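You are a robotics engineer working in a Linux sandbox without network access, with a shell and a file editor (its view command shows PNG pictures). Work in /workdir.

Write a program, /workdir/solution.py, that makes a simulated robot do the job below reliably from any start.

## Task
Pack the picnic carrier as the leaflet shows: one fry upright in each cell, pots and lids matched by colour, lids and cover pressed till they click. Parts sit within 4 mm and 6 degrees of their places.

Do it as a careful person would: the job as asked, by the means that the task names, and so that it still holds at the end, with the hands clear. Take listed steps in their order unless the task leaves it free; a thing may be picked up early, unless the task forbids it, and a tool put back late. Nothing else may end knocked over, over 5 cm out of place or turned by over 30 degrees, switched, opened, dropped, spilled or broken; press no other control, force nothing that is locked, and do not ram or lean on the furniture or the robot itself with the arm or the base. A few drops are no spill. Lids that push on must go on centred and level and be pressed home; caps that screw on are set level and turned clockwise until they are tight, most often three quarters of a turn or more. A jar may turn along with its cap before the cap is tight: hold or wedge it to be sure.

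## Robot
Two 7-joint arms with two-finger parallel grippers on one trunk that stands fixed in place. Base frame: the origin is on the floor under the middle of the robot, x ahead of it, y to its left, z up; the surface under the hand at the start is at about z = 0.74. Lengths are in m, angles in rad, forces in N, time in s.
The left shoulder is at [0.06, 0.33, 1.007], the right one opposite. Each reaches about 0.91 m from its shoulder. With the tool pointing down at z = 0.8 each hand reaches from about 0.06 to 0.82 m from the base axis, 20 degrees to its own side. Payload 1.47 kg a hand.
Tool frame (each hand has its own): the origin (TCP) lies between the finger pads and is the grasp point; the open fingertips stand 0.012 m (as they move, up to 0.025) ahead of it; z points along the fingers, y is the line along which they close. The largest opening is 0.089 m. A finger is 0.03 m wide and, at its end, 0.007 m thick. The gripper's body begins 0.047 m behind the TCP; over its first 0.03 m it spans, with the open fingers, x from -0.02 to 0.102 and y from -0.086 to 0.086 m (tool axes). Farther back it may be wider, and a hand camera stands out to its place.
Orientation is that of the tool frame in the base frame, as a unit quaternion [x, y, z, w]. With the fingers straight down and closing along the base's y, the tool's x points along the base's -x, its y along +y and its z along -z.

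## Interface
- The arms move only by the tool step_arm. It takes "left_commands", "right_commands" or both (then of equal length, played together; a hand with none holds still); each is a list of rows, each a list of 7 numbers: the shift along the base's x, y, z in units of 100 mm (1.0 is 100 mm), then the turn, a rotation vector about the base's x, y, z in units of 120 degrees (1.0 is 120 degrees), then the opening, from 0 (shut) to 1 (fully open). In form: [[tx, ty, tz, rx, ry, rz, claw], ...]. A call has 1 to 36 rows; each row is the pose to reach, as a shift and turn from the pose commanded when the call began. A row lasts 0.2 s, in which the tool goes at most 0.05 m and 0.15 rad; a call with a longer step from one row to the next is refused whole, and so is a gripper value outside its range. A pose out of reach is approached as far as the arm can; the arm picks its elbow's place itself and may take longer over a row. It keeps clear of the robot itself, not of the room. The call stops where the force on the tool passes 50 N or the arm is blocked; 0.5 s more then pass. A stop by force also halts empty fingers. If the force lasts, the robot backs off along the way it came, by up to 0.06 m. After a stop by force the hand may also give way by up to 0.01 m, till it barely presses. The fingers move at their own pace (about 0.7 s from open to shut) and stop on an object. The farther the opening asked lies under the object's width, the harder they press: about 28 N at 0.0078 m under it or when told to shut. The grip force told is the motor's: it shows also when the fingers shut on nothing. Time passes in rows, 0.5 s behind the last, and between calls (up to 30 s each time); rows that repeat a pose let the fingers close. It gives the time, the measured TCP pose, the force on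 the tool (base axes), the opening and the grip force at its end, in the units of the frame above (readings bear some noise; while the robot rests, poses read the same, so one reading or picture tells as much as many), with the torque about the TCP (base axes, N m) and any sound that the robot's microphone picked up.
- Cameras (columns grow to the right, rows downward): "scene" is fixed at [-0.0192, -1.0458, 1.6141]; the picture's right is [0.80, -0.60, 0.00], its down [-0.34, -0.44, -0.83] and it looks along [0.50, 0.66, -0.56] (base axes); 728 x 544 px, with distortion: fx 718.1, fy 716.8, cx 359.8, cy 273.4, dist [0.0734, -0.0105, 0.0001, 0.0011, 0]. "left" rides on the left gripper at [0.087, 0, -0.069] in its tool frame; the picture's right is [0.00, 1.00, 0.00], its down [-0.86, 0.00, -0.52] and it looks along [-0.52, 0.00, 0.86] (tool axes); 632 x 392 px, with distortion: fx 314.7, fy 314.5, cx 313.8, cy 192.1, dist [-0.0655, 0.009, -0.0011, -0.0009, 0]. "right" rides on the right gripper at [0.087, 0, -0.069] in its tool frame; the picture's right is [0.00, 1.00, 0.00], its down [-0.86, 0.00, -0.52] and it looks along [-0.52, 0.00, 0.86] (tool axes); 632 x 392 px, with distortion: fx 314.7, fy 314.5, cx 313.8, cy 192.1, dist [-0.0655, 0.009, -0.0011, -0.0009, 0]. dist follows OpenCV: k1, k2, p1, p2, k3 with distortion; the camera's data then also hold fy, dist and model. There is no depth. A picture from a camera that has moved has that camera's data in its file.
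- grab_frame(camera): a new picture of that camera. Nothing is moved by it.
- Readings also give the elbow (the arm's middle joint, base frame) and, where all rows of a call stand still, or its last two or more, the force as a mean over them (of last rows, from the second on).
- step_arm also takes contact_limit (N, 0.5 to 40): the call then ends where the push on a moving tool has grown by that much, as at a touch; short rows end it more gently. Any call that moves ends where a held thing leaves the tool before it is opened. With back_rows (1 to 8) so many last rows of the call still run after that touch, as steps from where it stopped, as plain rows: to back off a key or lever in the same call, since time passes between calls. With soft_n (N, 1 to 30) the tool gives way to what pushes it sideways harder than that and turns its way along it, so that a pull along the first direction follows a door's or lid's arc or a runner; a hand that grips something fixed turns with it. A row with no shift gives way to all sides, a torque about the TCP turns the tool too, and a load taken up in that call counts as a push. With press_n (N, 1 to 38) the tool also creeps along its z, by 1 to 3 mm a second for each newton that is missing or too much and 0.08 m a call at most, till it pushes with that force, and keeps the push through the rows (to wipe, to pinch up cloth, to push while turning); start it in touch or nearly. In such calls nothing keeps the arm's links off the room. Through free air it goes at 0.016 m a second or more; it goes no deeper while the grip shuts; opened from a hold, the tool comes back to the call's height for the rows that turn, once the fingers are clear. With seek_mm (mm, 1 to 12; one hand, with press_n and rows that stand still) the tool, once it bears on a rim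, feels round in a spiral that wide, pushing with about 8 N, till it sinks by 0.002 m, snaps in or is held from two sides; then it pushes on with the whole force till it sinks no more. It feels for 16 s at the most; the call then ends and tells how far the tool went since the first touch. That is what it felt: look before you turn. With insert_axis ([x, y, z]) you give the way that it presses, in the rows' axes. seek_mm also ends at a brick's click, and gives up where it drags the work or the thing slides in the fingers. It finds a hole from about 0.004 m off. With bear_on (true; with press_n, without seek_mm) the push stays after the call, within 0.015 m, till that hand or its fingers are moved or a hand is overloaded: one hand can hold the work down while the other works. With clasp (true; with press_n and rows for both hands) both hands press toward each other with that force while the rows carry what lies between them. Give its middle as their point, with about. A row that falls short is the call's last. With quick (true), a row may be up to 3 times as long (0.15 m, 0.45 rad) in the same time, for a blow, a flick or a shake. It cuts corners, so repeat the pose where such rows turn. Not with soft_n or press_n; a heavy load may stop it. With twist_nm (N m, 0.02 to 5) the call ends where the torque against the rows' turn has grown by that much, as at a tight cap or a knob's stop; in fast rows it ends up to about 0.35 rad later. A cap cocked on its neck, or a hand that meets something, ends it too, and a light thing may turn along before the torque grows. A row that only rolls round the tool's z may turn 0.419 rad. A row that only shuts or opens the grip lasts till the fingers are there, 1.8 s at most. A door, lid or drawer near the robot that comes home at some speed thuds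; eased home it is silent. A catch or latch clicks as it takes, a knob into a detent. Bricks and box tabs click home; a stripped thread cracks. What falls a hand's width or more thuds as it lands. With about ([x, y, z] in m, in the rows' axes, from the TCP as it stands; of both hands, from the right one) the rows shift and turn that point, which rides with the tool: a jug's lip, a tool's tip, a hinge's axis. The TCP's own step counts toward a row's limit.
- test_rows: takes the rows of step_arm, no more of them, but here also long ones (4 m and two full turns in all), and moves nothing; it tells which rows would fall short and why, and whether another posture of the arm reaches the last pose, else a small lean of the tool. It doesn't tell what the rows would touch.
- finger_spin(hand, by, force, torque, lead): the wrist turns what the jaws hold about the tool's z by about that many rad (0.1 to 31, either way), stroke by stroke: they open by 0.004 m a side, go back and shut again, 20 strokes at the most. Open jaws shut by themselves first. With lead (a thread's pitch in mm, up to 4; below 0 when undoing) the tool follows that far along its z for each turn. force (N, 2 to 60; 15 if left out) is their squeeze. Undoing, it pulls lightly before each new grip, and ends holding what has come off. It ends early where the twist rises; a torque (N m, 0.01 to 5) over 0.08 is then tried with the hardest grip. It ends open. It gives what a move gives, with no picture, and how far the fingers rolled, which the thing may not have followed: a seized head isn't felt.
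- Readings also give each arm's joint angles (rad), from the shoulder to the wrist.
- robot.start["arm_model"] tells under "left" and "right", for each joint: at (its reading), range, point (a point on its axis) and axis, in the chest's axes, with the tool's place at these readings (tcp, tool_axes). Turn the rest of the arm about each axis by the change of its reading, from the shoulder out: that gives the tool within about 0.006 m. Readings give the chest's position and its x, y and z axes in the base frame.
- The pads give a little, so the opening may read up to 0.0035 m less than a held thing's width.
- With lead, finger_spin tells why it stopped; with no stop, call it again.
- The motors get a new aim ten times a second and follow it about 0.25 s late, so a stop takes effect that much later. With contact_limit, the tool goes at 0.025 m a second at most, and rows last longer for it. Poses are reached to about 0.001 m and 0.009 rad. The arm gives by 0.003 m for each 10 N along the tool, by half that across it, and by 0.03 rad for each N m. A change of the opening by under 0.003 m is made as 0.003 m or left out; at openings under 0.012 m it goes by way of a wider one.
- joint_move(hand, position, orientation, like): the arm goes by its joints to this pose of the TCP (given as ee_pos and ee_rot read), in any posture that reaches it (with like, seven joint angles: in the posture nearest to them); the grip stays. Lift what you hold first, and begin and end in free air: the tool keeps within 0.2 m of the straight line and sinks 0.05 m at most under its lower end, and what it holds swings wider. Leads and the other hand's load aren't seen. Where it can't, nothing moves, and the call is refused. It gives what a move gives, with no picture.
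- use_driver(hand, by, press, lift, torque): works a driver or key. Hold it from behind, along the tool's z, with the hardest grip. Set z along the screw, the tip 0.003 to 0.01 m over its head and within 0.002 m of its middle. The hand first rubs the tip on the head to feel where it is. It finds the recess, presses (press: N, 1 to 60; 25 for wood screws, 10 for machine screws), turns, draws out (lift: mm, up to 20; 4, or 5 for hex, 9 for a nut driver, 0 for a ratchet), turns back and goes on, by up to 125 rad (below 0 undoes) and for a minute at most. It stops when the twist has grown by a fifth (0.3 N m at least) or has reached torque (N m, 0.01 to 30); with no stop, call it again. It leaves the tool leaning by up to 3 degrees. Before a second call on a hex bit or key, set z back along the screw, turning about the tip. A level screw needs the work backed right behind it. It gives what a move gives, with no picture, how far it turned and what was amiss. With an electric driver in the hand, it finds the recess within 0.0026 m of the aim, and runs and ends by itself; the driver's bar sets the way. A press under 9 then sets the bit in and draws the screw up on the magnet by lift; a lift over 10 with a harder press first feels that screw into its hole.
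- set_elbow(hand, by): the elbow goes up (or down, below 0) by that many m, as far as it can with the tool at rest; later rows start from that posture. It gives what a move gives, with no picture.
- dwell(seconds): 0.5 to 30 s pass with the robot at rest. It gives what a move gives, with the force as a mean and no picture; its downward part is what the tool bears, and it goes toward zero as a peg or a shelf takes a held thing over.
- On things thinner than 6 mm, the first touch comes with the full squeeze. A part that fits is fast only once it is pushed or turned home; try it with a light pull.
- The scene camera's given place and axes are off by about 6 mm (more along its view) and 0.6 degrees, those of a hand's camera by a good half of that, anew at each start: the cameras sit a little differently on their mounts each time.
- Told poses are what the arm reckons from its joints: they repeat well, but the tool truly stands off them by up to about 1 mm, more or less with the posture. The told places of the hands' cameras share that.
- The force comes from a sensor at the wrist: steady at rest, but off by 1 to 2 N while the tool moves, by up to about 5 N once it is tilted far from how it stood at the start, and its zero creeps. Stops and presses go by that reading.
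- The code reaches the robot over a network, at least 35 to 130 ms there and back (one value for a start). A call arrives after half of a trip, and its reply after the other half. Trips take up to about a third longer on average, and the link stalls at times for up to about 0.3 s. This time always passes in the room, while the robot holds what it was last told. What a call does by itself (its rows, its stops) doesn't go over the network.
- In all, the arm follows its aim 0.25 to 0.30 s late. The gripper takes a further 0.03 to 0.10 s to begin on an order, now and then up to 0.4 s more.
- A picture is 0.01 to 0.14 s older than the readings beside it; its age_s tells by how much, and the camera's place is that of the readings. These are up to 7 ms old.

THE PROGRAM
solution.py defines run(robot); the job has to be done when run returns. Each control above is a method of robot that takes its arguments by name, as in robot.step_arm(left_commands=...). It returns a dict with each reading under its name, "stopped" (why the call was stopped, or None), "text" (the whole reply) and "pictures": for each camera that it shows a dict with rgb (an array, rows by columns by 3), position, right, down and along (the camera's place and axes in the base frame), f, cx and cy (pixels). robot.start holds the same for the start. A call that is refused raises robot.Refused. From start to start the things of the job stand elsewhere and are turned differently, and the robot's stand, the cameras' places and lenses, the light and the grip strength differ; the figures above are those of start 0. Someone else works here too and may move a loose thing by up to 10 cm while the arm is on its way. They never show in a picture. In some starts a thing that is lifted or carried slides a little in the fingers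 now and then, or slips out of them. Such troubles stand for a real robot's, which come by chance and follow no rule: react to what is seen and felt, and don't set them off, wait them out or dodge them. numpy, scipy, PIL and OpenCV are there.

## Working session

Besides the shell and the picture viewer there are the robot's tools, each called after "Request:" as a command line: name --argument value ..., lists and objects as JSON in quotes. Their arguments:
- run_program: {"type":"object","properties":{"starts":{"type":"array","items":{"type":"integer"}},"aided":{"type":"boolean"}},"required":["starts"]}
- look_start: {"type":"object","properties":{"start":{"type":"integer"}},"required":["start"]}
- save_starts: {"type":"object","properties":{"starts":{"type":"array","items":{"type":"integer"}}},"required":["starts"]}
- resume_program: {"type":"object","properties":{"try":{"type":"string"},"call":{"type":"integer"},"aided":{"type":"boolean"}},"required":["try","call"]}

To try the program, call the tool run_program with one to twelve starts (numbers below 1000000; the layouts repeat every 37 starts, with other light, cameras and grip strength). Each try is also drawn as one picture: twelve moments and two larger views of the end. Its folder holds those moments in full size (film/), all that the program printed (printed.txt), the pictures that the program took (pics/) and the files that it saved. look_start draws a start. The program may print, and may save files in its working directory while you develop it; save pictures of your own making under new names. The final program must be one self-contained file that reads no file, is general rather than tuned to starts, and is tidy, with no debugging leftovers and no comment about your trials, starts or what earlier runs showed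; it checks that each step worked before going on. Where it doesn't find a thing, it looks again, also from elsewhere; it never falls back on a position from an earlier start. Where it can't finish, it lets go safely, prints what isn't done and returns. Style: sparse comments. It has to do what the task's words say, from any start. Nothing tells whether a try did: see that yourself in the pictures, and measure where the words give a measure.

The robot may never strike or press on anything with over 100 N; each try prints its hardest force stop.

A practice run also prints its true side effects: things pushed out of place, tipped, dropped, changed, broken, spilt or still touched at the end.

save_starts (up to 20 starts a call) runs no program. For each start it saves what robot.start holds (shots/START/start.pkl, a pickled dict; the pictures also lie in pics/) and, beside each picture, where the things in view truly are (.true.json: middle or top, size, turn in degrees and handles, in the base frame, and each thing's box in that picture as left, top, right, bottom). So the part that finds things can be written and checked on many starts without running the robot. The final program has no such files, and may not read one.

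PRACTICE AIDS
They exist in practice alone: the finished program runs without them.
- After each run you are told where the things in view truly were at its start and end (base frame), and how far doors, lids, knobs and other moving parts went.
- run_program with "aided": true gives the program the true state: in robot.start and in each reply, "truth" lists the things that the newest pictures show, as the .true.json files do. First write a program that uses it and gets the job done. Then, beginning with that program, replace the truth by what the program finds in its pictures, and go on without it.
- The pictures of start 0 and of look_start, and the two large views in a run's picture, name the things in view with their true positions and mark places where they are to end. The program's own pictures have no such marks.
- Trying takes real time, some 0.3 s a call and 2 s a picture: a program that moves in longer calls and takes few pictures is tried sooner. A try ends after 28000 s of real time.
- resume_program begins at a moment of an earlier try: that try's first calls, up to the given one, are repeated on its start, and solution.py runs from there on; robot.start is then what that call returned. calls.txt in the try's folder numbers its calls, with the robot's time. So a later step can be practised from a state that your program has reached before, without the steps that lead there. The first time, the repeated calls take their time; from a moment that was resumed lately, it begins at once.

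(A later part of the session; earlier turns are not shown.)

```bash
cd /workdir && cat src/30_arm.py; cat dev/hooks.py; cat dev/build.py
```

```text
# ---------------------------------------------------------------- arms

def tool(x, y, z, yaw, lean=0.0):
    """A tool pose with the camera toward yaw, leaning so that the camera rises."""
    return pose(x, y, z, yaw, -lean) @ pose(roll=180)


class Arm:
    POSTURE = np.array([-0.2, -0.7, 0, 2.4, 0, 1.5, -0.2])
    BENT_BACK = np.array([-0.25, -0.3, 0, 2.4, 0, -0.4, 0])

    def __init__(self, robot, side):
        self.robot, self.side, self.sign = robot, side, 1 if side == "left" else -1
        self.model, self.chest = robot.start["arm_model"][side], np.array(robot.start["chest position"]) * 1000
        self.shoulder, self.rest = self.chest + (60, 330 * self.sign, 0), tool(330, 400 * self.sign, 1060, 0)
        self.grey, self.shunned = None, []
        self.wish, self.hold, self.clicks = SPAN, 0.0, 0
        self.load = self.grasp = self.origin = None
        self.read(robot.start)
        self.aim = self.T
        self.camera = inv(self.T) @ camera_pose(robot.start["pictures"][side])

    def read(self, reply):
        def get(key):
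            return np.array(reply[f"{self.side}_{key}"], float)

        self.T = pose(*get("ee_pos") * 1000)
        self.T[:3, :3] = Rotation.from_quat(get("ee_rot")).as_matrix()
        self.width, self.joints = float(get("opening")) * 1000, get("joint angles")
        self.stopped, self.force = reply.get("stopped") or "", get("wrist_force")
        self.clicks += any(line.startswith("heard") and ("snap" in line or "click" in line)
                           for line in reply.get("text", "").splitlines())
        if self.load and self.width < 0.45 * self.hold:
            thing, self.load = self.load, None
            thing.lose()
            self.aim = self.T
            raise Trouble(f"the {thing.name} left the fingers")

    def look(self, haze=0.0):
        self.read(self.robot.dwell(seconds=0.5))
        return View(self.robot.grab_frame(camera=self.side)["pictures"][self.side], self, haze)

    def azimuth(self, points):
        return np.arctan2(points[..., 1] - self.shoulder[1], points[..., 0] - self.shoulder[0])

    def slack(self, tools):
        """How much farther the arm could stretch at these tool poses."""
        z = tools[..., :3, 2]
        flange = tools[..., :3, 3] - 246.7 * z - self.shoulder
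        along = (flange * z).sum(-1)
        return 648.8 - np.hypot(along, norm(flange - along[..., None] * z, axis=-1) - 76)

    def bearing(self, tools):
        """The camera's bearing from straight outward; the wrist cannot roll through 180 degrees."""
        x, z = tools[..., :3, 0], tools[..., :3, 2]
        level = x[..., :2] + z[..., :2] * (x[..., 2] / (1 - z[..., 2]))[..., None]
        turn = np.arctan2(level[..., 1], level[..., 0]) - self.azimuth(tools[..., :3, 3])
        return (turn + np.pi) % (2 * np.pi) - np.pi

    def strain(self, tools):
        """How awkward tool poses are; infinite where they are out of reach."""
        slack = np.minimum(self.slack(tools), self.slack(pose(z=45) @ tools) + 4)
        bearing, lean = np.degrees(abs(self.bearing(tools))), np.degrees(np.arccos(np.clip(-tools[:, 2, 2], -1, 1)))
        cost = (lean / 30) ** 2 + (np.maximum(bearing - 100, 0) / 35) ** 2
        cost += (np.maximum(30 - slack, 0) / 15) ** 2 + (np.maximum(slack - 340, 0) / 50) ** 2
        failures = sum((norm(tools[:, :3, 3] - T[:3, 3], axis=1) < 70)
                       & (norm(tools[:, :3, :3] - T[:3, :3], axis=(1, 2)) < 0.6) for T in self.shunned)
        fine = (slack > 5) & (slack < 430) & (bearing < 150) & (abs(tools[:, 2, 1]) < 0.55) & (failures < 3)
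        return np.where(fine, cost + 4 * failures, np.inf)

    def within_reach(self, T, slack=6):
        inward = -np.array([np.cos(self.azimuth(T[:3, 3])), np.sin(self.azimuth(T[:3, 3]))])
        for _ in range(4):
            T = shifted(T, *inward * max(slack - self.slack(T), 0))
        return T

    def coordinates(self, T):
        """Place, swing of the tool from straight down, and unwound yaw."""
        axis, bearing = np.cross((0, 0, -1), T[:3, 2]), self.bearing(T)
        if T is self.T and abs(bearing) > 2.7:
            bearing += 2 * np.pi * round((self.sign * self.joints[6] - bearing) / (2 * np.pi))
        swing = axis[:2] / max(norm(axis), 1e-9) * np.arctan2(norm(axis), -T[2, 2])
        return np.r_[T[:3, 3], swing, bearing + self.azimuth(T[:3, 3])]

    @staticmethod
    def posed(c):
        T = tool(*c[:3], np.degrees(c[5]))
        T[:3, :3] = rot([c[3], c[4], 0]) @ T[:3, :3]
        return T

    def steps(self, poses, step, turn=0.13):
        """The way through the poses in steps no longer than given."""
        way = [self.coordinates(self.T)]
        for goal in map(self.coordinates, poses):
            change = goal - way[-1]
            count = int(max(norm(change[:3]) / step, (norm(change[3:5]) + abs(change[5])) / turn)) + 1
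            way += list(np.linspace(way[-1], goal, count + 1)[1:])
        return [self.posed(c) for c in way[1:]]

    def commands(self, poses):
        rows = [[*(T - self.aim)[:3, 3] / 100, *rotvec(T @ inv(self.aim)) / np.radians(120), self.wish / SPAN]
                for T in poses]
        return {f"{self.side}_commands": np.array(rows).tolist()}

    def can(self, *poses):
        """Whether the arm could go through the poses."""
        ways = (self.steps(poses, 40 * k, 0.13 * k) for k in range(1, 30))
        way = next(way for way in ways if len(way) <= 36)
        try:
            return "short" not in self.robot.test_rows(**self.commands(way))["text"]
        except self.robot.Refused:
            return False

    def play(self, poses, **options):
        try:
            self.read(self.robot.step_arm(**self.commands(poses), **options))
        except self.robot.Refused as refusal:
            self.aim = self.T
            raise Trouble(f"move refused: {refusal}") from None
        # Rows count from the commanded pose, which stands off the measured one while the tool pushes.
        push = -self.force @ (poses[-1] - self.T)[:3, 3] / max(gap(poses[-1], self.T, 0), 1)
        self.aim = poses[-1] if push > 4 and not self.stopped else self.T

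    def go(self, *poses, step=45.0, touch=None):
        """Move through the poses. With touch (N), stop at a push that strong and return True."""
        way, limit = self.steps(poses, step), {"contact_limit": touch} if touch else {}
        way += way[-1:] * 2
        while way:
            count = len(way) if len(way) <= 24 else 22
            self.play(way[:count], **limit)
            if "left the tool" in self.stopped:
                way = self.steps(way[np.argmin([gap(T, self.T, 140) for T in way]):], step)
            elif touch and (self.stopped or self.aim is not self.T):
                return True
            elif self.stopped or gap(self.T, way[count - 1], 60) > 9:
                self.shunned.append(way[-1])
                raise Trouble(f"the {self.side} arm did not get there. {self.stopped}")
            else:
                way = way[count:]
        return False

    def grip(self, opening):
        self.wish = min(opening, SPAN)
        self.play([self.aim] * 2)

    @property
    def twisted(self):
        return max(abs(self.joints[2]), abs(self.joints[4])) > 0.7

    def forward(self, joints):
        """The tool's pose at these joint angles."""
        model = {key: np.array(value, float) for key, value in self.model.items()}
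        T = pose(*1000 * model["tcp"])
        T[:3, :3] = model["tool_axes"].T
        for turn, axis, point in zip(*(a[::-1] for a in (joints - model["at"], model["axis"], model["point"]))):
            T = twisted(T, np.r_[0, 0, 0, turn * axis], 1000 * point)
        return shifted(T, *self.chest)

    def unwind(self):
        """Bring the joints back to their usual posture; a wrist that is bent back flips only in the arm's plane."""
        posture = self.POSTURE if self.joints[5] > 0 else self.BENT_BACK
        for share in 1, 1 / 3, 1 / 2, 1:
            if abs(self.joints - posture).max() > 0.5:
                joints = self.joints + share * (posture - self.joints)
                T = self.forward(joints)
                place = {"position": (T[:3, 3] / 1000).tolist(),
                         "orientation": Rotation.from_matrix(T[:3, :3]).as_quat().tolist()}
                with suppress(self.robot.Refused):
                    self.read(self.robot.joint_move(hand=self.side, like=joints.tolist(), **place))
                    self.aim = self.T
        if posture is self.BENT_BACK:
            self.go(self.rest)

    def aiming(self, point, bearing, lean, distance, aside=0):
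        """A tool pose whose camera has a point ahead of it."""
        T = tool(0, 0, 0, np.degrees(self.azimuth(np.array(point))) + bearing, lean)
        return self.within_reach(shifted(T, *(point - apply(T @ self.camera, [aside, 0, distance]))), 25)




# ================================================================ DEV HOOKS
import time as _time, pickle as _pickle, traceback as _tb, sys as _sys
np.set_printoptions(suppress=True)
_LOG = open('log.txt', 'w'); _META = []; _N = [0]; _T0 = _time.time(); _TRUTH = [None]; _JOB = [None]; _TROUBLES = []
VERBOSE = True; MAX_TROUBLE = 7; STOP_AFTER = None
class _Abort(BaseException): pass
def _log(*a): _LOG.write('[%d %.0fs] ' % (_N[0], _time.time() - _T0) + ' '.join(map(str, a)) + '\n'); _LOG.flush()
_print = print
def print(t):
    if isinstance(t, Exception) and not isinstance(t, Trouble): _log(_tb.format_exc()); _print(_tb.format_exc()[-500:])
    _log('TROUBLE' if isinstance(t, Trouble) else 'SAY', t); _print(_N[0], str(t)[:70])
    if isinstance(t, Trouble):
        _TROUBLES.append(t)
        if len(_TROUBLES) >= MAX_TROUBLE: raise _Abort()
def _show(T): return 'None' if T is None else '(%.1f %.1f %.1f yaw %.1f tilt %.1f)' % (*T[:3, 3], np.degrees(np.arctan2(T[1, 0], T[0, 0])), min(angle(T[:3, 2], np.array([0, 0, 1.])), 999))
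def _name(shape):
    shape = shape.members[0][0]
    return next((k for k, v in globals().items() if v is shape), None) or shape.colour + ('pot' if shape in POTS.values() else 'lid')
def _lean(arm, T): return 'lean %.0f bear %.0f slack %.0f' % (np.copysign(angle(T[:3, 2], np.array([0, 0, -1.])), T[2, 0]), np.degrees(arm.bearing(T)), arm.slack(T))
class _Robot:
    def __init__(s, r): s.r = r; s.start = r.start; s.Refused = r.Refused
    def __getattr__(s, k):
        def f(**kw):
            _N[0] += 1
            try: out = getattr(s.r, k)(**kw)
            except s.Refused as e: _log('  REFUSED', k, str(e)[:200]); raise
            if out.get('truth'): _TRUTH[0] = out['truth']
            if k == 'test_rows' and 'short' in out['text']: _log('  test:', out['text'][:200])
            if k in ('step_arm', 'joint_move'):
                d = kw.get('hand') or ('left' if 'left_commands' in kw else 'right')
                _log('    step' if k == 'step_arm' else '  joint_move', d[0], len(kw.get(d + '_commands', '')), (np.array(out[d + '_ee_pos']) * 1000).round(1), 'F', out[d + '_wrist_force'], 'w', out[d + '_opening'], 'q', np.round(out[d + '_joint angles'], 1), (out['stopped'] or '')[:90], *[l[:150] for l in out['text'].split('\n') if l.startswith('heard') or 'short' in l])
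            return out
        return f
_look = Arm.look
def look(s, haze=0.0):
    v = _look(s, haze)
    v.n = _N[0]
    _META.append(dict(n=v.n, haze=haze, load=s.load and s.load.name, side=s.side, tool=v.tool, opening=v.opening, truth=_TRUTH[0], q=s.joints, things=[(t.name, _name(t.shape), t.T) for t in _JOB[0].things]))
    return v
Arm.look = look
_FITS = []
def _err(shape, U):
    c = min((np.array(t['centre']) * 1000 - apply(U, shape.centre) for t in _TRUTH[0] or [] if 'centre' in t), key=norm, default=None)
    return -c if c is not None and norm(c) < 15 else None
def _keep(who, shape, T, U, q, views, others, spread):
    _FITS.append(dict(who=who, n=_N[0], shape=_name(shape), members=[(_name(s), t) for s, t in shape.members[1:]], T=T, U=U, q=q, views=[v.n for v in views], others=[(_name(s), t) for s, t in others], spread=spread, err=_err(shape, U), err0=_err(shape, T)))
_fit = fit
def fit(shape, T, views, others, spread):
    U, q = _fit(shape, T, views, others, spread)
    who = _sys._getframe(1).f_code.co_qualname
    who = 'grip' if 'check_grip' in who else 'refit' if who == 'Scene.refit' else None
    if who:
        R = views[-1].tool[:3, :3].T if who == 'grip' else np.eye(3); e = _err(shape, U)
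        _log('   ', who, _name(shape), 'q %.2f' % q, 'd', (R @ (apply(U, shape.centre) - apply(T, shape.centre))).round(1), 'r', (R @ np.degrees(rotvec(U @ inv(T)))).round(1), '' if e is None else 'err ' + str((R @ e).round(1)))
        _keep(who, shape, T, U, q, views, others, spread)
    return U, q
_fry_end = fry_end
def fry_end(view, T):
    U, m = _fry_end(view, T); _log('    end misfit %.2f d %s' % (m, (U - T)[:2, 3].round(1))); return U, m
_search = search
def search(shape, views, others, guesses, *a):
    T, q = _search(shape, views, others, guesses, *a)
    _log('   search', _name(shape), len(views), len(guesses), 'q %.2f' % q, _show(T))
    if T is not None: _keep('search', shape, T, T, q, best_views(shape, T, views), others, None)
    return T, q
def _wrap(cls, name, before=None, after=None):
    f = getattr(cls, name, None)
    if f is None: return
    def g(s, *a, **k):
        if before: _log(before(s, *a, **k))
        t = _time.time()
        out = f(s, *a, **k)
        if after: _log(after(s, out, *a, **k), '%.1fs' % (_time.time() - t))
        return out
    setattr(cls, name, g)
def _plan(p): return '%s cost %.1f w %.0f pick[%.1f %s open %.0f] place[%.1f %s open %.0f seat %s drop %s]' % (p.arm.side, p.cost, p.width, p.pick.cost, _lean(p.arm, p.pick.tool), p.pick.opening, p.place.cost, _lean(p.arm, p.place.tool), p.place.opening, p.place.spot.seat, p.place.spot.drop) + (' PARK ' + _show(p.place.spot.pose) if p.place.spot.seat is None else '')
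def _packed(s, o, t):
    if STOP_AFTER and STOP_AFTER in t.name: raise _Abort()
    return 'PACKED %s %s' % (t.name, o)
_wrap(Job, 'pack', lambda s, t: 'PACK ' + t.name + ' ' + _show(t.T), _packed)
_wrap(Job, 'choose', None, lambda s, o, t: '  plan ' + _plan(o))
_wrap(Job, 'take', None, lambda s, o, *a: '  took w %.1f q %s' % (o.arm.width, o.arm.joints.round(1)))
_wrap(Job, 'placing', None, lambda s, o, a, *r: '   placing ' + ('NONE' if o.tool is None else '%.1f %s seat %s drop %s' % (o.cost, _lean(a, o.tool), o.spot.seat, o.spot.drop)))
_wrap(Job, 'descend', None, lambda s, o, a, *r: '   descend short %.1f' % o)
_wrap(Job, 'insert', None, lambda s, o, *r: '  insert %s' % o)
_wrap(Job, 'press', None, lambda s, o, t, f: '  press %d proud %.1f clicks %s' % (f, o, [a.clicks for a in s.arms]))
def _true(s, t):
    if not _TRUTH[0] or t.T is None or t.seat is None: return ''
    def near(x, key): return min((u for u in _TRUTH[0] if 'centre' in u and key in u['name']), key=lambda u: norm(np.array(u['centre']) * 1000 - x.centre), default=None)
    a, h = near(t, t.name.split()[-1] if t.shape is not FRY else 'zucch'), near(t.home, t.home.name.split()[-1])
    if a is None or h is None: return ''
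    d = (np.array(a['centre']) - h['centre']) * 1000; c = t.home.T[:3, :3] @ (apply(t.seats[t.seat], t.shape.centre) - t.home.shape.centre)
    return 'TRUE off %s yaw %.0f tilt %s' % ((d - c).round(1), (a['yaw'] - h['yaw'] + 45) % 90 - 45 if t.shape.spin else 0, a.get('tilt'))
_wrap(Job, 'inspect', None, lambda s, o, t: '  inspect %s %.2f local %s %s' % (t.name, o, _show(t.local), _true(s, t)))
_wrap(Job, 'straighten', None, lambda s, o, t: 'STRAIGHT %s astray %s' % (o, o and [f.seat is not None and bool(f.astray()) for f in t]))
_wrap(Job, 'recover', lambda s, t: 'RECOVER ' + t.name, lambda s, o, t: 'RECOVERED ' + _show(t.T))
_wrap(Job, 'draw_near', None, lambda s, o: 'DRAWN base ' + _show(s.base.T))
_wrap(Job, 'survey', None, lambda s, o: 'SURVEY base %s missing %s' % (_show(s.base.T), [t.name for t in s.things if t.T is None]))
_init = Job.__init__
def init(s, robot): _init(s, robot); _JOB[0] = s
Job.__init__ = init
_run = run
def run(robot):
    try: _run(_Robot(robot))
    except _Abort: _log('ABORT')
    except Exception: _log(_tb.format_exc()); _print(_tb.format_exc()[-500:])
    j = _JOB[0]
    cv2.imwrite('chart.png', (j.bare * 100 + j.clutter * 255 + (j.relief().maps[0] > TABLE + 1) * ~j.clutter * 80).astype(np.uint8)[::-2, ::-2])
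    _pickle.dump(dict(meta=_META, fits=_FITS, cameras={a.side: a.camera for a in j.arms}, grey={a.side: a.grey for a in j.arms}, bare=np.packbits(j.bare), clutter=np.packbits(j.clutter)), open('dev.pkl', 'wb'))
    _log('END')
# ---- drop injection (practice only): INJECT = {name part: probability}
INJECT = {}; _RNG = np.random.default_rng(int(abs(_time.time() * 1000)) % 100000); _DONE = {}; ROWS = (6, 30); ONCE = 1
_lift = Job.lift
def lift(s, thing):
    spot = _lift(s, thing); a = thing.carrier; a._left = None
    p = next((v for k, v in INJECT.items() if k in thing.name), 0)
    if _DONE.get(id(thing), 0) < 1:
        _DONE[id(thing)] = 1
        if _RNG.random() < p: a._left = int(_RNG.integers(*ROWS)) - 5
    return spot
Job.lift = lift
_play = Arm.play
def play(s, poses, **o):
    left = getattr(s, '_left', None)
    if s.load and left is not None:
        if o: left = 0; poses = [s.aim] * 3
        if left < len(poses):
            s._left = None; poses = (list(poses) + poses[-1:] * 3)[:left + 3]; c = s.commands(poses)
            for r in list(c.values())[0][left:]: r[6] = min(1.0, (s.width + 9) / SPAN)
            _log('INJECT', s.load.name, 'row', left); r = s.robot.step_arm(**c); thing, s.load = s.load, None; s.read(r); s.load = thing; s.aim = s.T
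            return _play(s, [s.aim] * 2)
        s._left -= len(poses)
    return _play(s, poses, **o)
Arm.play = play
def GO_ON(limit=5):
    global MAX_TROUBLE
    MAX_TROUBLE = 999; pack = Job.pack; pr = globals()['print']
    class Skip(Exception): pass
    def p(s, t):
        n0 = len(_TROUBLES)
        def pr2(x):
            pr(x)
            if len(_TROUBLES) - n0 > limit: raise Skip()
        if t.home.T is None or t.home is not s.base and t.home.seat is None or getattr(t, '_failed', 0): return True
        globals()['print'] = pr2
        try: ok = pack(s, t)
        except Skip: ok = False
        except Exception: _log(_tb.format_exc()); ok = False
        globals()['print'] = pr
        if not ok:
            _log('FAILED', t.name); t._failed = 1; s.retreat()
            for a in s.arms:
                if a.load: a.load.lose(); a.load = None; a.grip(SPAN)
        return True
    Job.pack = p; st = Job.straighten
    Job.straighten = lambda s, fs: all(s.pack(f) for f in fs if f.seat is None) and st(s, [f for f in fs if f.seat is not None]) or True
    dn = Job.draw_near; Job.draw_near = lambda s: s.holder.seat is not None and dn(s)
_wrap(Job, 'drag', lambda s, t: 'DRAG ' + t.name + ' ' + _show(t.T))
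def UNTIL(word):
    pack = Job.pack
    def p(s, t):
        if word in t.name: raise _Abort()
        return pack(s, t)
    Job.pack = p
import glob,sys
src=''.join(open(f).read() for f in sorted(glob.glob('/workdir/src/*.py'))).rstrip()+'\n'
open('/workdir/tmp/lib.py','w').write(src)
if __name__=='__main__':
    open('/workdir/solution.py','w').write(src+(open('/workdir/dev/hooks.py').read()+''.join('\n'+a.replace('\\n','\n') for a in sys.argv[2:])+'\n' if sys.argv[1:2]==['dev'] else ''))
```

```bash
cd /workdir && ls runs | tail -10 && cat dev/lg.sh && dev/lg.sh 037_start46 232 275 all | cut -c1-200 | head -70
```

```text
036_start256
036_start257
037_start38
037_start39
037_start42
037_start43
037_start44
037_start45
037_start46
037_start47
#!/bin/bash
# lg.sh RUN from to [all]: compact log between call numbers
f=/workdir/runs/$1/log.txt
awk -v a=${2:-0} -v b=${3:-99999} '{n=substr($1,2)+0; if ($1 ~ /^\[/) cur=n; if (cur>=a && cur<=b) print}' $f | { if [ -z "$4" ]; then grep -v "    step\|joint_move\| placing [0-9]"; else cat; fi; } | sed -E 's/^\[([0-9]+) [0-9]+s\]/\1/; s/ [0-9.]+s$//; s/-0\. /0 /g; s/([0-9])\. /\1 /g; s/\.\]/]/g; s/ +/ /g; s/\[ /[/g; s/ \]/]/g; s/ r \[-?0(\.[012])? -?0(\.[012])? -?0(\.[012])?\]//' | cut -c1-${W:-170}
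232 refit SHAKER q 0.85 d [0.4 -0.6 0] err [1.1 -0.6 0]
232 refit SHAKER q 0.85 d [0 0 -0] err [1.1 -0.6 0]
232 plan right cost 2.8 w 34 pick[0.3 lean 15 bear -8 slack 75 open 49] place[0.3 lean 15 bear -10 slack 188 open 43 seat 0 drop 0]
234 step r 5 [762 -226.3 844.5] F [-0.2, -0.2, -0.2] w 0.0489 q [0.2 0.8 -0.1 1.4 0 0.8 0.1] 
235 step r 14 [762.6 -227 801.8] F [-0.1, 0.0, -0.1] w 0.0489 q [0.2 0.8 -0.1 1.4 0 0.7 0.1] 
235 descend short 0.2
236 step r 2 [762.7 -226.9 802] F [0.0, 0.1, -0.1] w 0.034 q [0.2 0.8 -0.1 1.4 0 0.7 0.1] 
236 took w 34.0 q [0.2 0.8 -0.1 1.4 0 0.7 0.1]
237 step r 5 [762.1 -227 817.6] F [-0.1, -0.1, -0.9] w 0.0336 q [0.2 0.8 -0.1 1.4 0 0.7 0.1] 
237 placing 0.3 lean 15 bear -10 slack 188 seat 0 drop 0
237 INJECT shaker row 15
238 step r 18 [578.1 -31.8 843.3] F [-0.9, 1.6, 2.4] w 0.0433 q [0.5 0.4 0 2 -0.1 0.5 0.3] 
239 step r 2 [578.8 -32.3 843.5] F [-0.8, 1.0, 2.3] w 0.0332 q [0.5 0.4 0 2 -0.1 0.5 0.3] 
241 grip SHAKER q 0.06 d [-0.9 0 -0.7] r [0 0.5 0] 
241 grip SHAKER q 0.21 d [-2.7 0.2 10.5] r [0.1 -15.4 0] err [2.8 -5.4 -9.2]
241 refit BASE q 0.68 d [3.9 -3.6 0] r [0 0 1.8] err [0.4 0.2 0]
241 placing 0.3 lean 15 bear -7 slack 187 seat 0 drop 0
242 step r 5 [581.7 -38.2 843.3] F [-1.1, 1.3, 4.5] w 0.0332 q [0.5 0.4 0 2 -0.1 0.5 0.2] 
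244 grip SHAKER q 0.07 d [-0.4 0 -0.3] r [0 0.4 0] 
244 grip SHAKER q 0.19 d [-4.8 0 16.2] r [0 -10.5 0] err [0.9 -5.5 -4.2]
244 refit BASE q 0.68 d [2.9 -4.4 0] r [0 0 1.6] err [0.3 -0.2 0]
244 placing 0.3 lean 15 bear -5 slack 187 seat 0 drop 0
245 step r 5 [585.5 -44.9 843.3] F [-1.1, 1.2, 3.5] w 0.0332 q [0.5 0.4 0 2 -0.1 0.5 0.2] 
247 grip SHAKER q 0.07 d [-0.4 0 -0.3] 
247 grip SHAKER q 0.18 d [-5.7 -0.1 0.8] r [0 -20.3 0] 
247 refit BASE q 0.66 d [3.3 -4.3 0] r [0 0 1.8] err [0.6 -0.5 0]
247 placing 0.3 lean 15 bear -2 slack 187 seat 0 drop 0
248 step r 5 [589.5 -49.9 843.2] F [-2.1, 2.3, 6.3] w 0.0332 q [0.4 0.4 0.1 1.9 -0.1 0.5 0.1] 
250 grip SHAKER q 0.06 d [-0.4 0 -0.4] r [0 0.5 0] 
250 grip SHAKER q 0.05 d [-13.1 -0.1 -2] r [0 -5.4 0] 
250 refit BASE q 0.67 d [3.8 -3.4 0] r [0 0 1.2] err [0.4 0.1 0]
250 placing 0.3 lean 15 bear -1 slack 185 seat 0 drop 0
251 step r 5 [593.8 -54.4 843.3] F [-2.3, 1.7, 6.5] w 0.0332 q [0.4 0.4 0.1 1.9 -0.1 0.5 0] 
253 grip SHAKER q 0.05 d [-0.8 0.2 -0.6] 
253 grip SHAKER q 0.06 d [-11.3 -0.1 -4.1] r [0 -6.2 0] 
253 refit BASE q 0.67 d [3.7 -3.2 0] r [0 0 1.1] err [0.1 -0.2 0]
253 placing 0.3 lean 15 bear 1 slack 184 seat 0 drop 0
254 step r 5 [597.7 -59.5 843.3] F [-2.2, 1.3, 6.6] w 0.0332 q [0.4 0.4 0.1 1.9 0 0.5 0] 
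256 grip SHAKER q 0.05 d [-0.9 0.1 -0.6] r [0 0.3 0] 
256 grip SHAKER q 0.06 d [-11 -0.1 -4.6] r [0 -5.9 0] 
256 refit BASE q 0.67 d [3.9 -3.8 0] r [0 0 1.3] err [0 0 -0]
256 placing 0.3 lean 15 bear 3 slack 182 seat 0 drop 0
256 insert False
256 placing 0.3 lean 15 bear 1 slack 273 seat None drop 0.0
257 step r 12 [566.1 -203.8 831.7] F [0.6, 6.8, 24.7] w 0.0328 q [0.2 0.2 0 2.3 0 0.3 -0.1] 
257 TROUBLE the right arm did not get there. 
258 step r 5 [566.2 -203.9 853.9] F [-0.1, 0.0, -0.8] w 0.0323 q [0.2 0.2 0 2.3 0 0.4 -0.1] 
258 placing 0.3 lean 15 bear 3 slack 182 seat 0 drop 0
259 step r 12 [601.8 -65.9 841.9] F [-0.1, 0.0, -0.2] w 0.0 q [0.4 0.4 0.1 1.9 -0.1 0.5 0] stopped in row 10 (right hand): the held thing left the tool; the commanded pos
259 TROUBLE the shaker left the fingers
260 step r 5 [601.5 -66.3 866.8] F [-0.3, 0.0, -0.5] w 0.0 q [0.4 0.4 0.1 1.9 0 0.6 0] 
260 RECOVER shaker
261 step r 21 [570 -20.7 919.8] F [0.0, 0.1, -0.7] w 0.0 q [0.2 0.5 0.4 1.6 -0.2 1.1 -1.5] 
262 step r 2 [570 -20.8 919.7] F [-0.1, 0.0, -0.6] w 0.0888 q [0.2 0.5 0.4 1.6 -0.2 1.1 -1.5] 
265 step r 20 [640.1 -45.7 923.8] F [-0.1, -0.1, -0.5] w 0.0888 q [0.4 0.6 0.1 1.4 -0.1 1.1 0] 
268 step r 20 [618.7 -119 919.5] F [-0.3, 0.1, -0.3] w 0.0888 q [0.5 0.5 -0.2 1.5 0.1 1.1 1.6] 
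270 refit BASE q 0.02 d [3 0.7 0] r [0 0 -0.6] 
270 search BASE 3 4 q 0.79 (629.3 -175.8 740.0 yaw -106.6 tilt 0.0)
270 search SHAKER 3 0 q 0.00 None
270 search SHAKER 3 8 q 0.81 (614.8 -155.7 763.4 yaw -180.0 tilt 89.9)
270 search SHAKER 3 8 q 0.70 (614.9 -155.8 766.5 yaw -180.0 tilt 92.2)
270 search SHAKER 3 8 q 0.41 (613.8 -151.4 796.0 yaw 177.0 tilt 112.2)
270 search SHAKER 3 8 q 0.18 (614.5 -142.7 806.5 yaw 162.5 tilt 89.2)
270 search SHAKER 3 8 q 0.06 (621.0 -151.8 839.9 yaw 92.8 tilt 97.6)
270 RECOVERED (614.8 -155.7 763.4 yaw -180.0 tilt 89.9)
270 plan right cost 6.3 w 34 pick[3.0 lean 15 bear -110 slack 111 open 39] place[0.3 lean 15 bear -81 slack 130 open 43 seat None drop 0.0] PARK (563.3 6.7 757.0 yaw 90.0
272 step r 6 [619.5 -142.8 861] F [-0.1, 0.2, -0.1] w 0.0392 q [0.5 0.5 -0.2 1.7 0.1 1 1.6] 
273 step r 2 [619.5 -142.8 861.1] F [-0.2, 0.3, -0.1] w 0.0888 q [0.5 0.5 -0.2 1.7 0.1 1 1.6] 
```

```bash
cd /workdir && cat src/40_plan.py
```

```text
# ---------------------------------------------------------------- planning

CORNER, CELLS = np.array([100, -850]), (1100, 1700)


def cells_of(points):
    return tuple(np.clip(points[..., k] - CORNER[k] + 0.5, 0, CELLS[k] - 1).astype(np.int32) for k in (0, 1))


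def widen(image, margin):
    for k in range(margin):
        image = cv2.dilate(image, cv2.getStructuringElement(cv2.MORPH_RECT if k % 2 else cv2.MORPH_CROSS, (3, 3)))
    return image


class Relief:
    """Heights of what stands on the table, on a 1 mm grid and widened by several margins."""

    def __init__(self, things, ground):
        height = np.zeros(CELLS, np.float32)
        for chunk in sorted((c for shape, T in things for c in shape.chunks(T)), key=lambda c: c[:, 2].max()):
            hull = cv2.convexHull(np.round((chunk[:, 1::-1] - CORNER[::-1]) * 8).astype(np.int32))
            cv2.fillConvexPoly(height, hull, chunk[:, 2].max(), shift=3)
        self.maps = {0: np.maximum(height, ground)}
        for last, margin in ((0, 2), (2, 5), (5, 12)):
            self.maps[margin] = widen(self.maps[last], margin - last)

    def rise(self, tools, cloud, margin):
        """How far each tool pose would have to rise for a cloud on the tool to clear everything."""
        points = (tools[..., :3, :3] @ cloud.T).swapaxes(-1, -2) + tools[..., None, :3, 3]
        return (self.maps[margin][cells_of(points)] - points[..., 2]).max(-1)


@cache
def hand(opening, spacing=1):
    """Point clouds of the fingers and of the rest of the hand."""
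    parts = gripper(opening)
    return (np.vstack([skin(p, spacing * (6 if k % 3 == 2 else 3)) for k, p in enumerate(parts[:6])]),
            np.vstack([skin(p, spacing * 9) for p in parts[6:]]))


Grips = namedtuple("Grips", "width tools costs")
Spot = namedtuple("Spot", "pose cost seat drop", defaults=(0.0, None, 0.0))
Stop = namedtuple("Stop", "cost tool opening spot")
Plan = namedtuple("Plan", "cost arm width pick place")


def pinches(shape, width, half, z0, z1, at=np.eye(4), cost=0.0, least=4.0, pitches=range(0, 360, 15)):
    """Grips, in a shape's frame, that close along y on the patch |x| < half, z0 < z < z1 of the frame at."""
    patch = lattice(np.linspace(-half, half, int(half) + 1), [0], np.linspace(z0, z1, int(z1 - z0) + 1))
    weight, depth = apply(inv(at), shape.centre), tip_depth(width)
    tools, costs = [], []
    for pitch in pitches:
        R = pose(pitch=pitch)
        x, _, z = (patch @ R[:3, :3]).T
        wx, _, wz = weight @ R[:3, :3]
        tips = z.min() + np.array([4, 5.5, 7, 8.3, 10, 12, 15, 18, 22, 27])
        for tip, side in product(tips, wx + np.arange(-48, 49, 3)):
            inset = np.minimum(tip - z, 15 - abs(x - side))
            if inset.max() > least - 0.01:
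                touched = inset > 0
                lever = np.hypot(x[touched].mean() - wx, 0.3 * (z[touched].mean() - wz))
                tools.append(at @ R @ pose(side, 0, tip - depth))
                costs.append(cost + 14 / inset.max() + 4 / np.sqrt(touched.sum() + 1) + (lever / 22) ** 2
                             + (tip - z.min()) / 60 + abs(x[touched].mean() - side) / 20)
    return Grips(width, np.array(tools), np.array(costs))


def walls(shape, width, hx, hy, z0, z1):
    """Grips on each of the four walls of a box."""
    return [pinches(shape, width, half - 1.5, z0, z1, pose(yaw=yaw) @ pose(y=out), yaw % 180 / 90)
            for yaw, half, out in ((0, hx, hy), (180, hx, hy), (90, hy, hx), (270, hy, hx))]


def nips(width, offsets, at):
    """Grips with the very tips on two edges of a plate that lies in the xy plane of the frame at."""
    ways = list(product((0, 180), range(-60, 61, 15), [*offsets, *-np.array(offsets)]))
    tools = [at @ pose(yaw=side) @ pose(x, 0, -1.3, pitch=lean) @ pose(15 * np.sign(lean), 0, -tip_depth(width))
             for side, lean, x in ways]
    return Grips(width, np.array(tools), np.array([9 + (x / 25) ** 2 for _, _, x in ways]))


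@cache
def grips_of(shape):
    across, along, flat = pose(yaw=90), pose(0, 31, 31, roll=90), pose(z=25, roll=90)
    if shape in POTS.values():
        return [pinches(shape, 43.5, 0, 25, 41)]
    if shape in LIDS.values():
        return [pinches(shape, 50.4, 0, 1, 11)]
    if shape is LONG:
        return [pinches(shape, 2.8, 47.5, 0, 50), nips(50, (2, 8, 25, 32, 39), flat)]
    if shape is SHORT:
        return [pinches(shape, 2.8, 31, 0, 50), nips(50, (8, 15, 23), flat), nips(62, (3, 10, 17), flat @ across)]
    if shape is SHAKER:
        return [pinches(shape, 34, 0, 2, 65)]
    if shape is FRY:
        endwise = pinches(shape, 19.3, 7.5, 0, 76, cost=0.5, least=6.5, pitches=(-15, 0, 15, 165, 180, 195))
        return [pinches(shape, 19.3, 7.5, 5, 71, least=6.5), endwise]
    if shape is ICE:
        return [pinches(shape, 20.2, 24, 3, 59), pinches(shape, 54, 7, 3, 59, across, 1),
                pinches(shape, 62, 24, 24, 38, along, 1)]
    if shape is COVER:
        return [pinches(shape, 15.5, 36, 84, 103), pinches(shape, 77, 5, 84, 103, across, 2),
                *walls(shape, 3, 87.5, 68.5, 0, 30)]
    return [*walls(shape, 5, 48.3, 31.8, 5, 50), pinches(shape, 69, 48, 3, 49)]


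def pokes():
    """Poses of the shut fingers whose lowest edge is 3 mm over the origin."""
    leans = [(yaw, lean) for yaw in range(0, 360, 15) for lean in (0, 12, 24, 36)]
    tools = [tool(0, 0, 3, yaw, lean) @ pose(15 * (lean > 0), 0, -tip_depth(0)) for yaw, lean in leans]
    return Grips(0.0, np.array(tools), np.array([lean / 12 for _, lean in leans]))


POKES = pokes()


def variants(shape, spots):
    """The spots in all the turns that look alike."""
    return [spot._replace(pose=spot.pose @ twin) for spot in spots for twin in shape.twins]


def carried(T, spots):
    return [spot._replace(pose=T @ spot.pose) for spot in spots]


class Stops:
    """The tool poses at which grips meet a thing at one of several spots; they keep clear of its shape, if given."""

    def __init__(self, arm, shape, grips, spots, relief, gaps):
        self.shape, self.width, self.spots, self.relief, self.gaps = shape, grips.width, spots, relief, gaps
        poses = np.array([spot.pose for spot in spots]).reshape(-1, 4, 4)
        self.grip, self.spot = np.nonzero(grips.tools[:, :3, 2] @ poses[:, 2, :3].T < -0.48)
        self.tools = poses[self.spot] @ grips.tools[self.grip]
        self.costs = arm.strain(self.tools) + np.array([spot.cost for spot in spots])[self.spot]
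        self.costs += 0.15 * abs(arm.bearing(self.tools) - arm.bearing(arm.T))
        for cloud, margin in zip(hand(round(self.width), 99), (0, 5)):
            fine = np.isfinite(self.costs)
            self.costs[fine] += np.where(relief.rise(self.tools[fine], cloud, margin) > -1.5 - margin, np.inf, 0)
        self.bounds = np.full(len(grips.tools), np.inf)
        np.minimum.at(self.bounds, self.grip, self.costs)

    def crowding(self, T, at, opening):
        fingers, body = hand(round(opening))
        fingers = np.vstack([fingers, hand(round(self.width), 2)[0]])
        if self.relief.rise(T, fingers, 0) > -1.5 or self.relief.rise(T, body, 5) > -5:
            return np.inf
        whole = np.vstack([*hand(round(opening), 2), hand(round(self.width) + 3, 2)[0] + (0, 0, 1.5)])
        above = T[:3, 3] + 1e6 * (at[:3, 2] if at[2, 2] > 0.9 else UP)
        if self.shape and self.shape.hides(at, apply(T, whole), above, clear=True).any():
            return np.inf
        return np.dot([self.relief.rise(T, fingers, 2) > -1.5, self.relief.rise(T, fingers, 5) > -1.5,
                       self.relief.rise(T, body, 12) > -12], [2, 0.6, 1.2])

    def best(self, grip):
        best = Stop(np.inf, None, None, None)
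        for i in sorted(np.nonzero((self.grip == grip) & np.isfinite(self.costs))[0], key=self.costs.__getitem__):
            for k, spare in enumerate(self.gaps):
                if self.costs[i] + k < best.cost:
                    opening, spot = float(np.clip(self.width + spare, 13 * (spare > 0), SPAN)), self.spots[self.spot[i]]
                    cost = self.costs[i] + k + self.crowding(self.tools[i], spot.pose, opening)
                    best = Stop(cost, self.tools[i], opening, spot) if cost < best.cost else best
        return best


WIDE, NARROW = (15, 9, 5), (9, 5)


def best_plan(arms, shape, starts, goals, relief):
    """The best way to take a shape at one of the starts to one of the goals; arms maps each arm to a cost."""
    trials, best = [], Plan(np.inf, None, None, None, None)
    goals = variants(shape, goals)
    for arm, grips in product(arms, grips_of(shape)):
        pick = Stops(arm, shape, grips, starts, relief, WIDE)
        usable = np.nonzero(np.isfinite(pick.bounds))[0]
        held = Grips(grips.width, grips.tools[usable], None)
        place = Stops(arm, None if shape is COVER else shape, held, goals, relief, NARROW)
        trials += [(cost + pick.bounds[g] + place.bounds[k], cost, arm, pick, g, place, k)
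                   for k, (g, cost) in enumerate(zip(usable, grips.costs[usable] + arms[arm]))]
    for bound, cost, arm, pick, g, place, k in sorted(trials, key=lambda t: t[0])[:1200]:
        if bound >= best.cost:
            break
        last = place.best(k)
        first = pick.best(g) if cost + pick.bounds[g] + last.cost < best.cost else None
        if first and cost + first.cost + last.cost < best.cost:
            best = Plan(cost + first.cost + last.cost, arm, pick.width, first, last)
    return best


def slides(points, taken, longest):
    """Level shifts that bring none of the points onto more of what is taken than they are on now."""
    shifts = [length * side for length in range(20, longest, 10) for side in SIDES]
    return [s for s in shifts if all(taken[cells_of(points + s * k)].sum() <= taken[cells_of(points)].sum()
                                     for k in np.linspace(0, 1, 15))]


def route(arm, goal, relief, cloud, cruise):
    """Poses on an arch over everything between the tool and its goal, with the cloud no lower than cruise midway."""
    start, end = arm.coordinates(arm.T), arm.coordinates(goal)
    length = norm(end[:2] - start[:2])
    share = np.linspace(0, 1, int(max(length / 20, (abs(end[5] - start[5]) + norm(end[3:5] - start[3:5])) / 0.12)) + 2)
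    tools = np.array([arm.posed(start + (end - start) * s) for s in share])
    for _ in range(3):
        low = np.array([apply(T, cloud)[:, 2].min() for T in tools])
        midway = np.where(np.minimum(share, 1 - share) * length > 70, cruise - low, 0)
        need = tools[:, 2, 3] + np.maximum.reduce([relief.rise(tools, cloud, 12) + 12, midway, 0 * low])
        tools[:, 2, 3] = arch(need)
        tools = np.array([arm.within_reach(T, 4) for T in tools])
    return [*tools, goal]


def arch(heights):
    """The lowest concave curve over the heights."""
    out, index = heights.copy(), np.arange(len(heights))
    for i, j in combinations(index, 2):
        out[i:j] = np.maximum(out[i:j], np.interp(index[i:j], (i, j), heights[[i, j]]))
    return out
```

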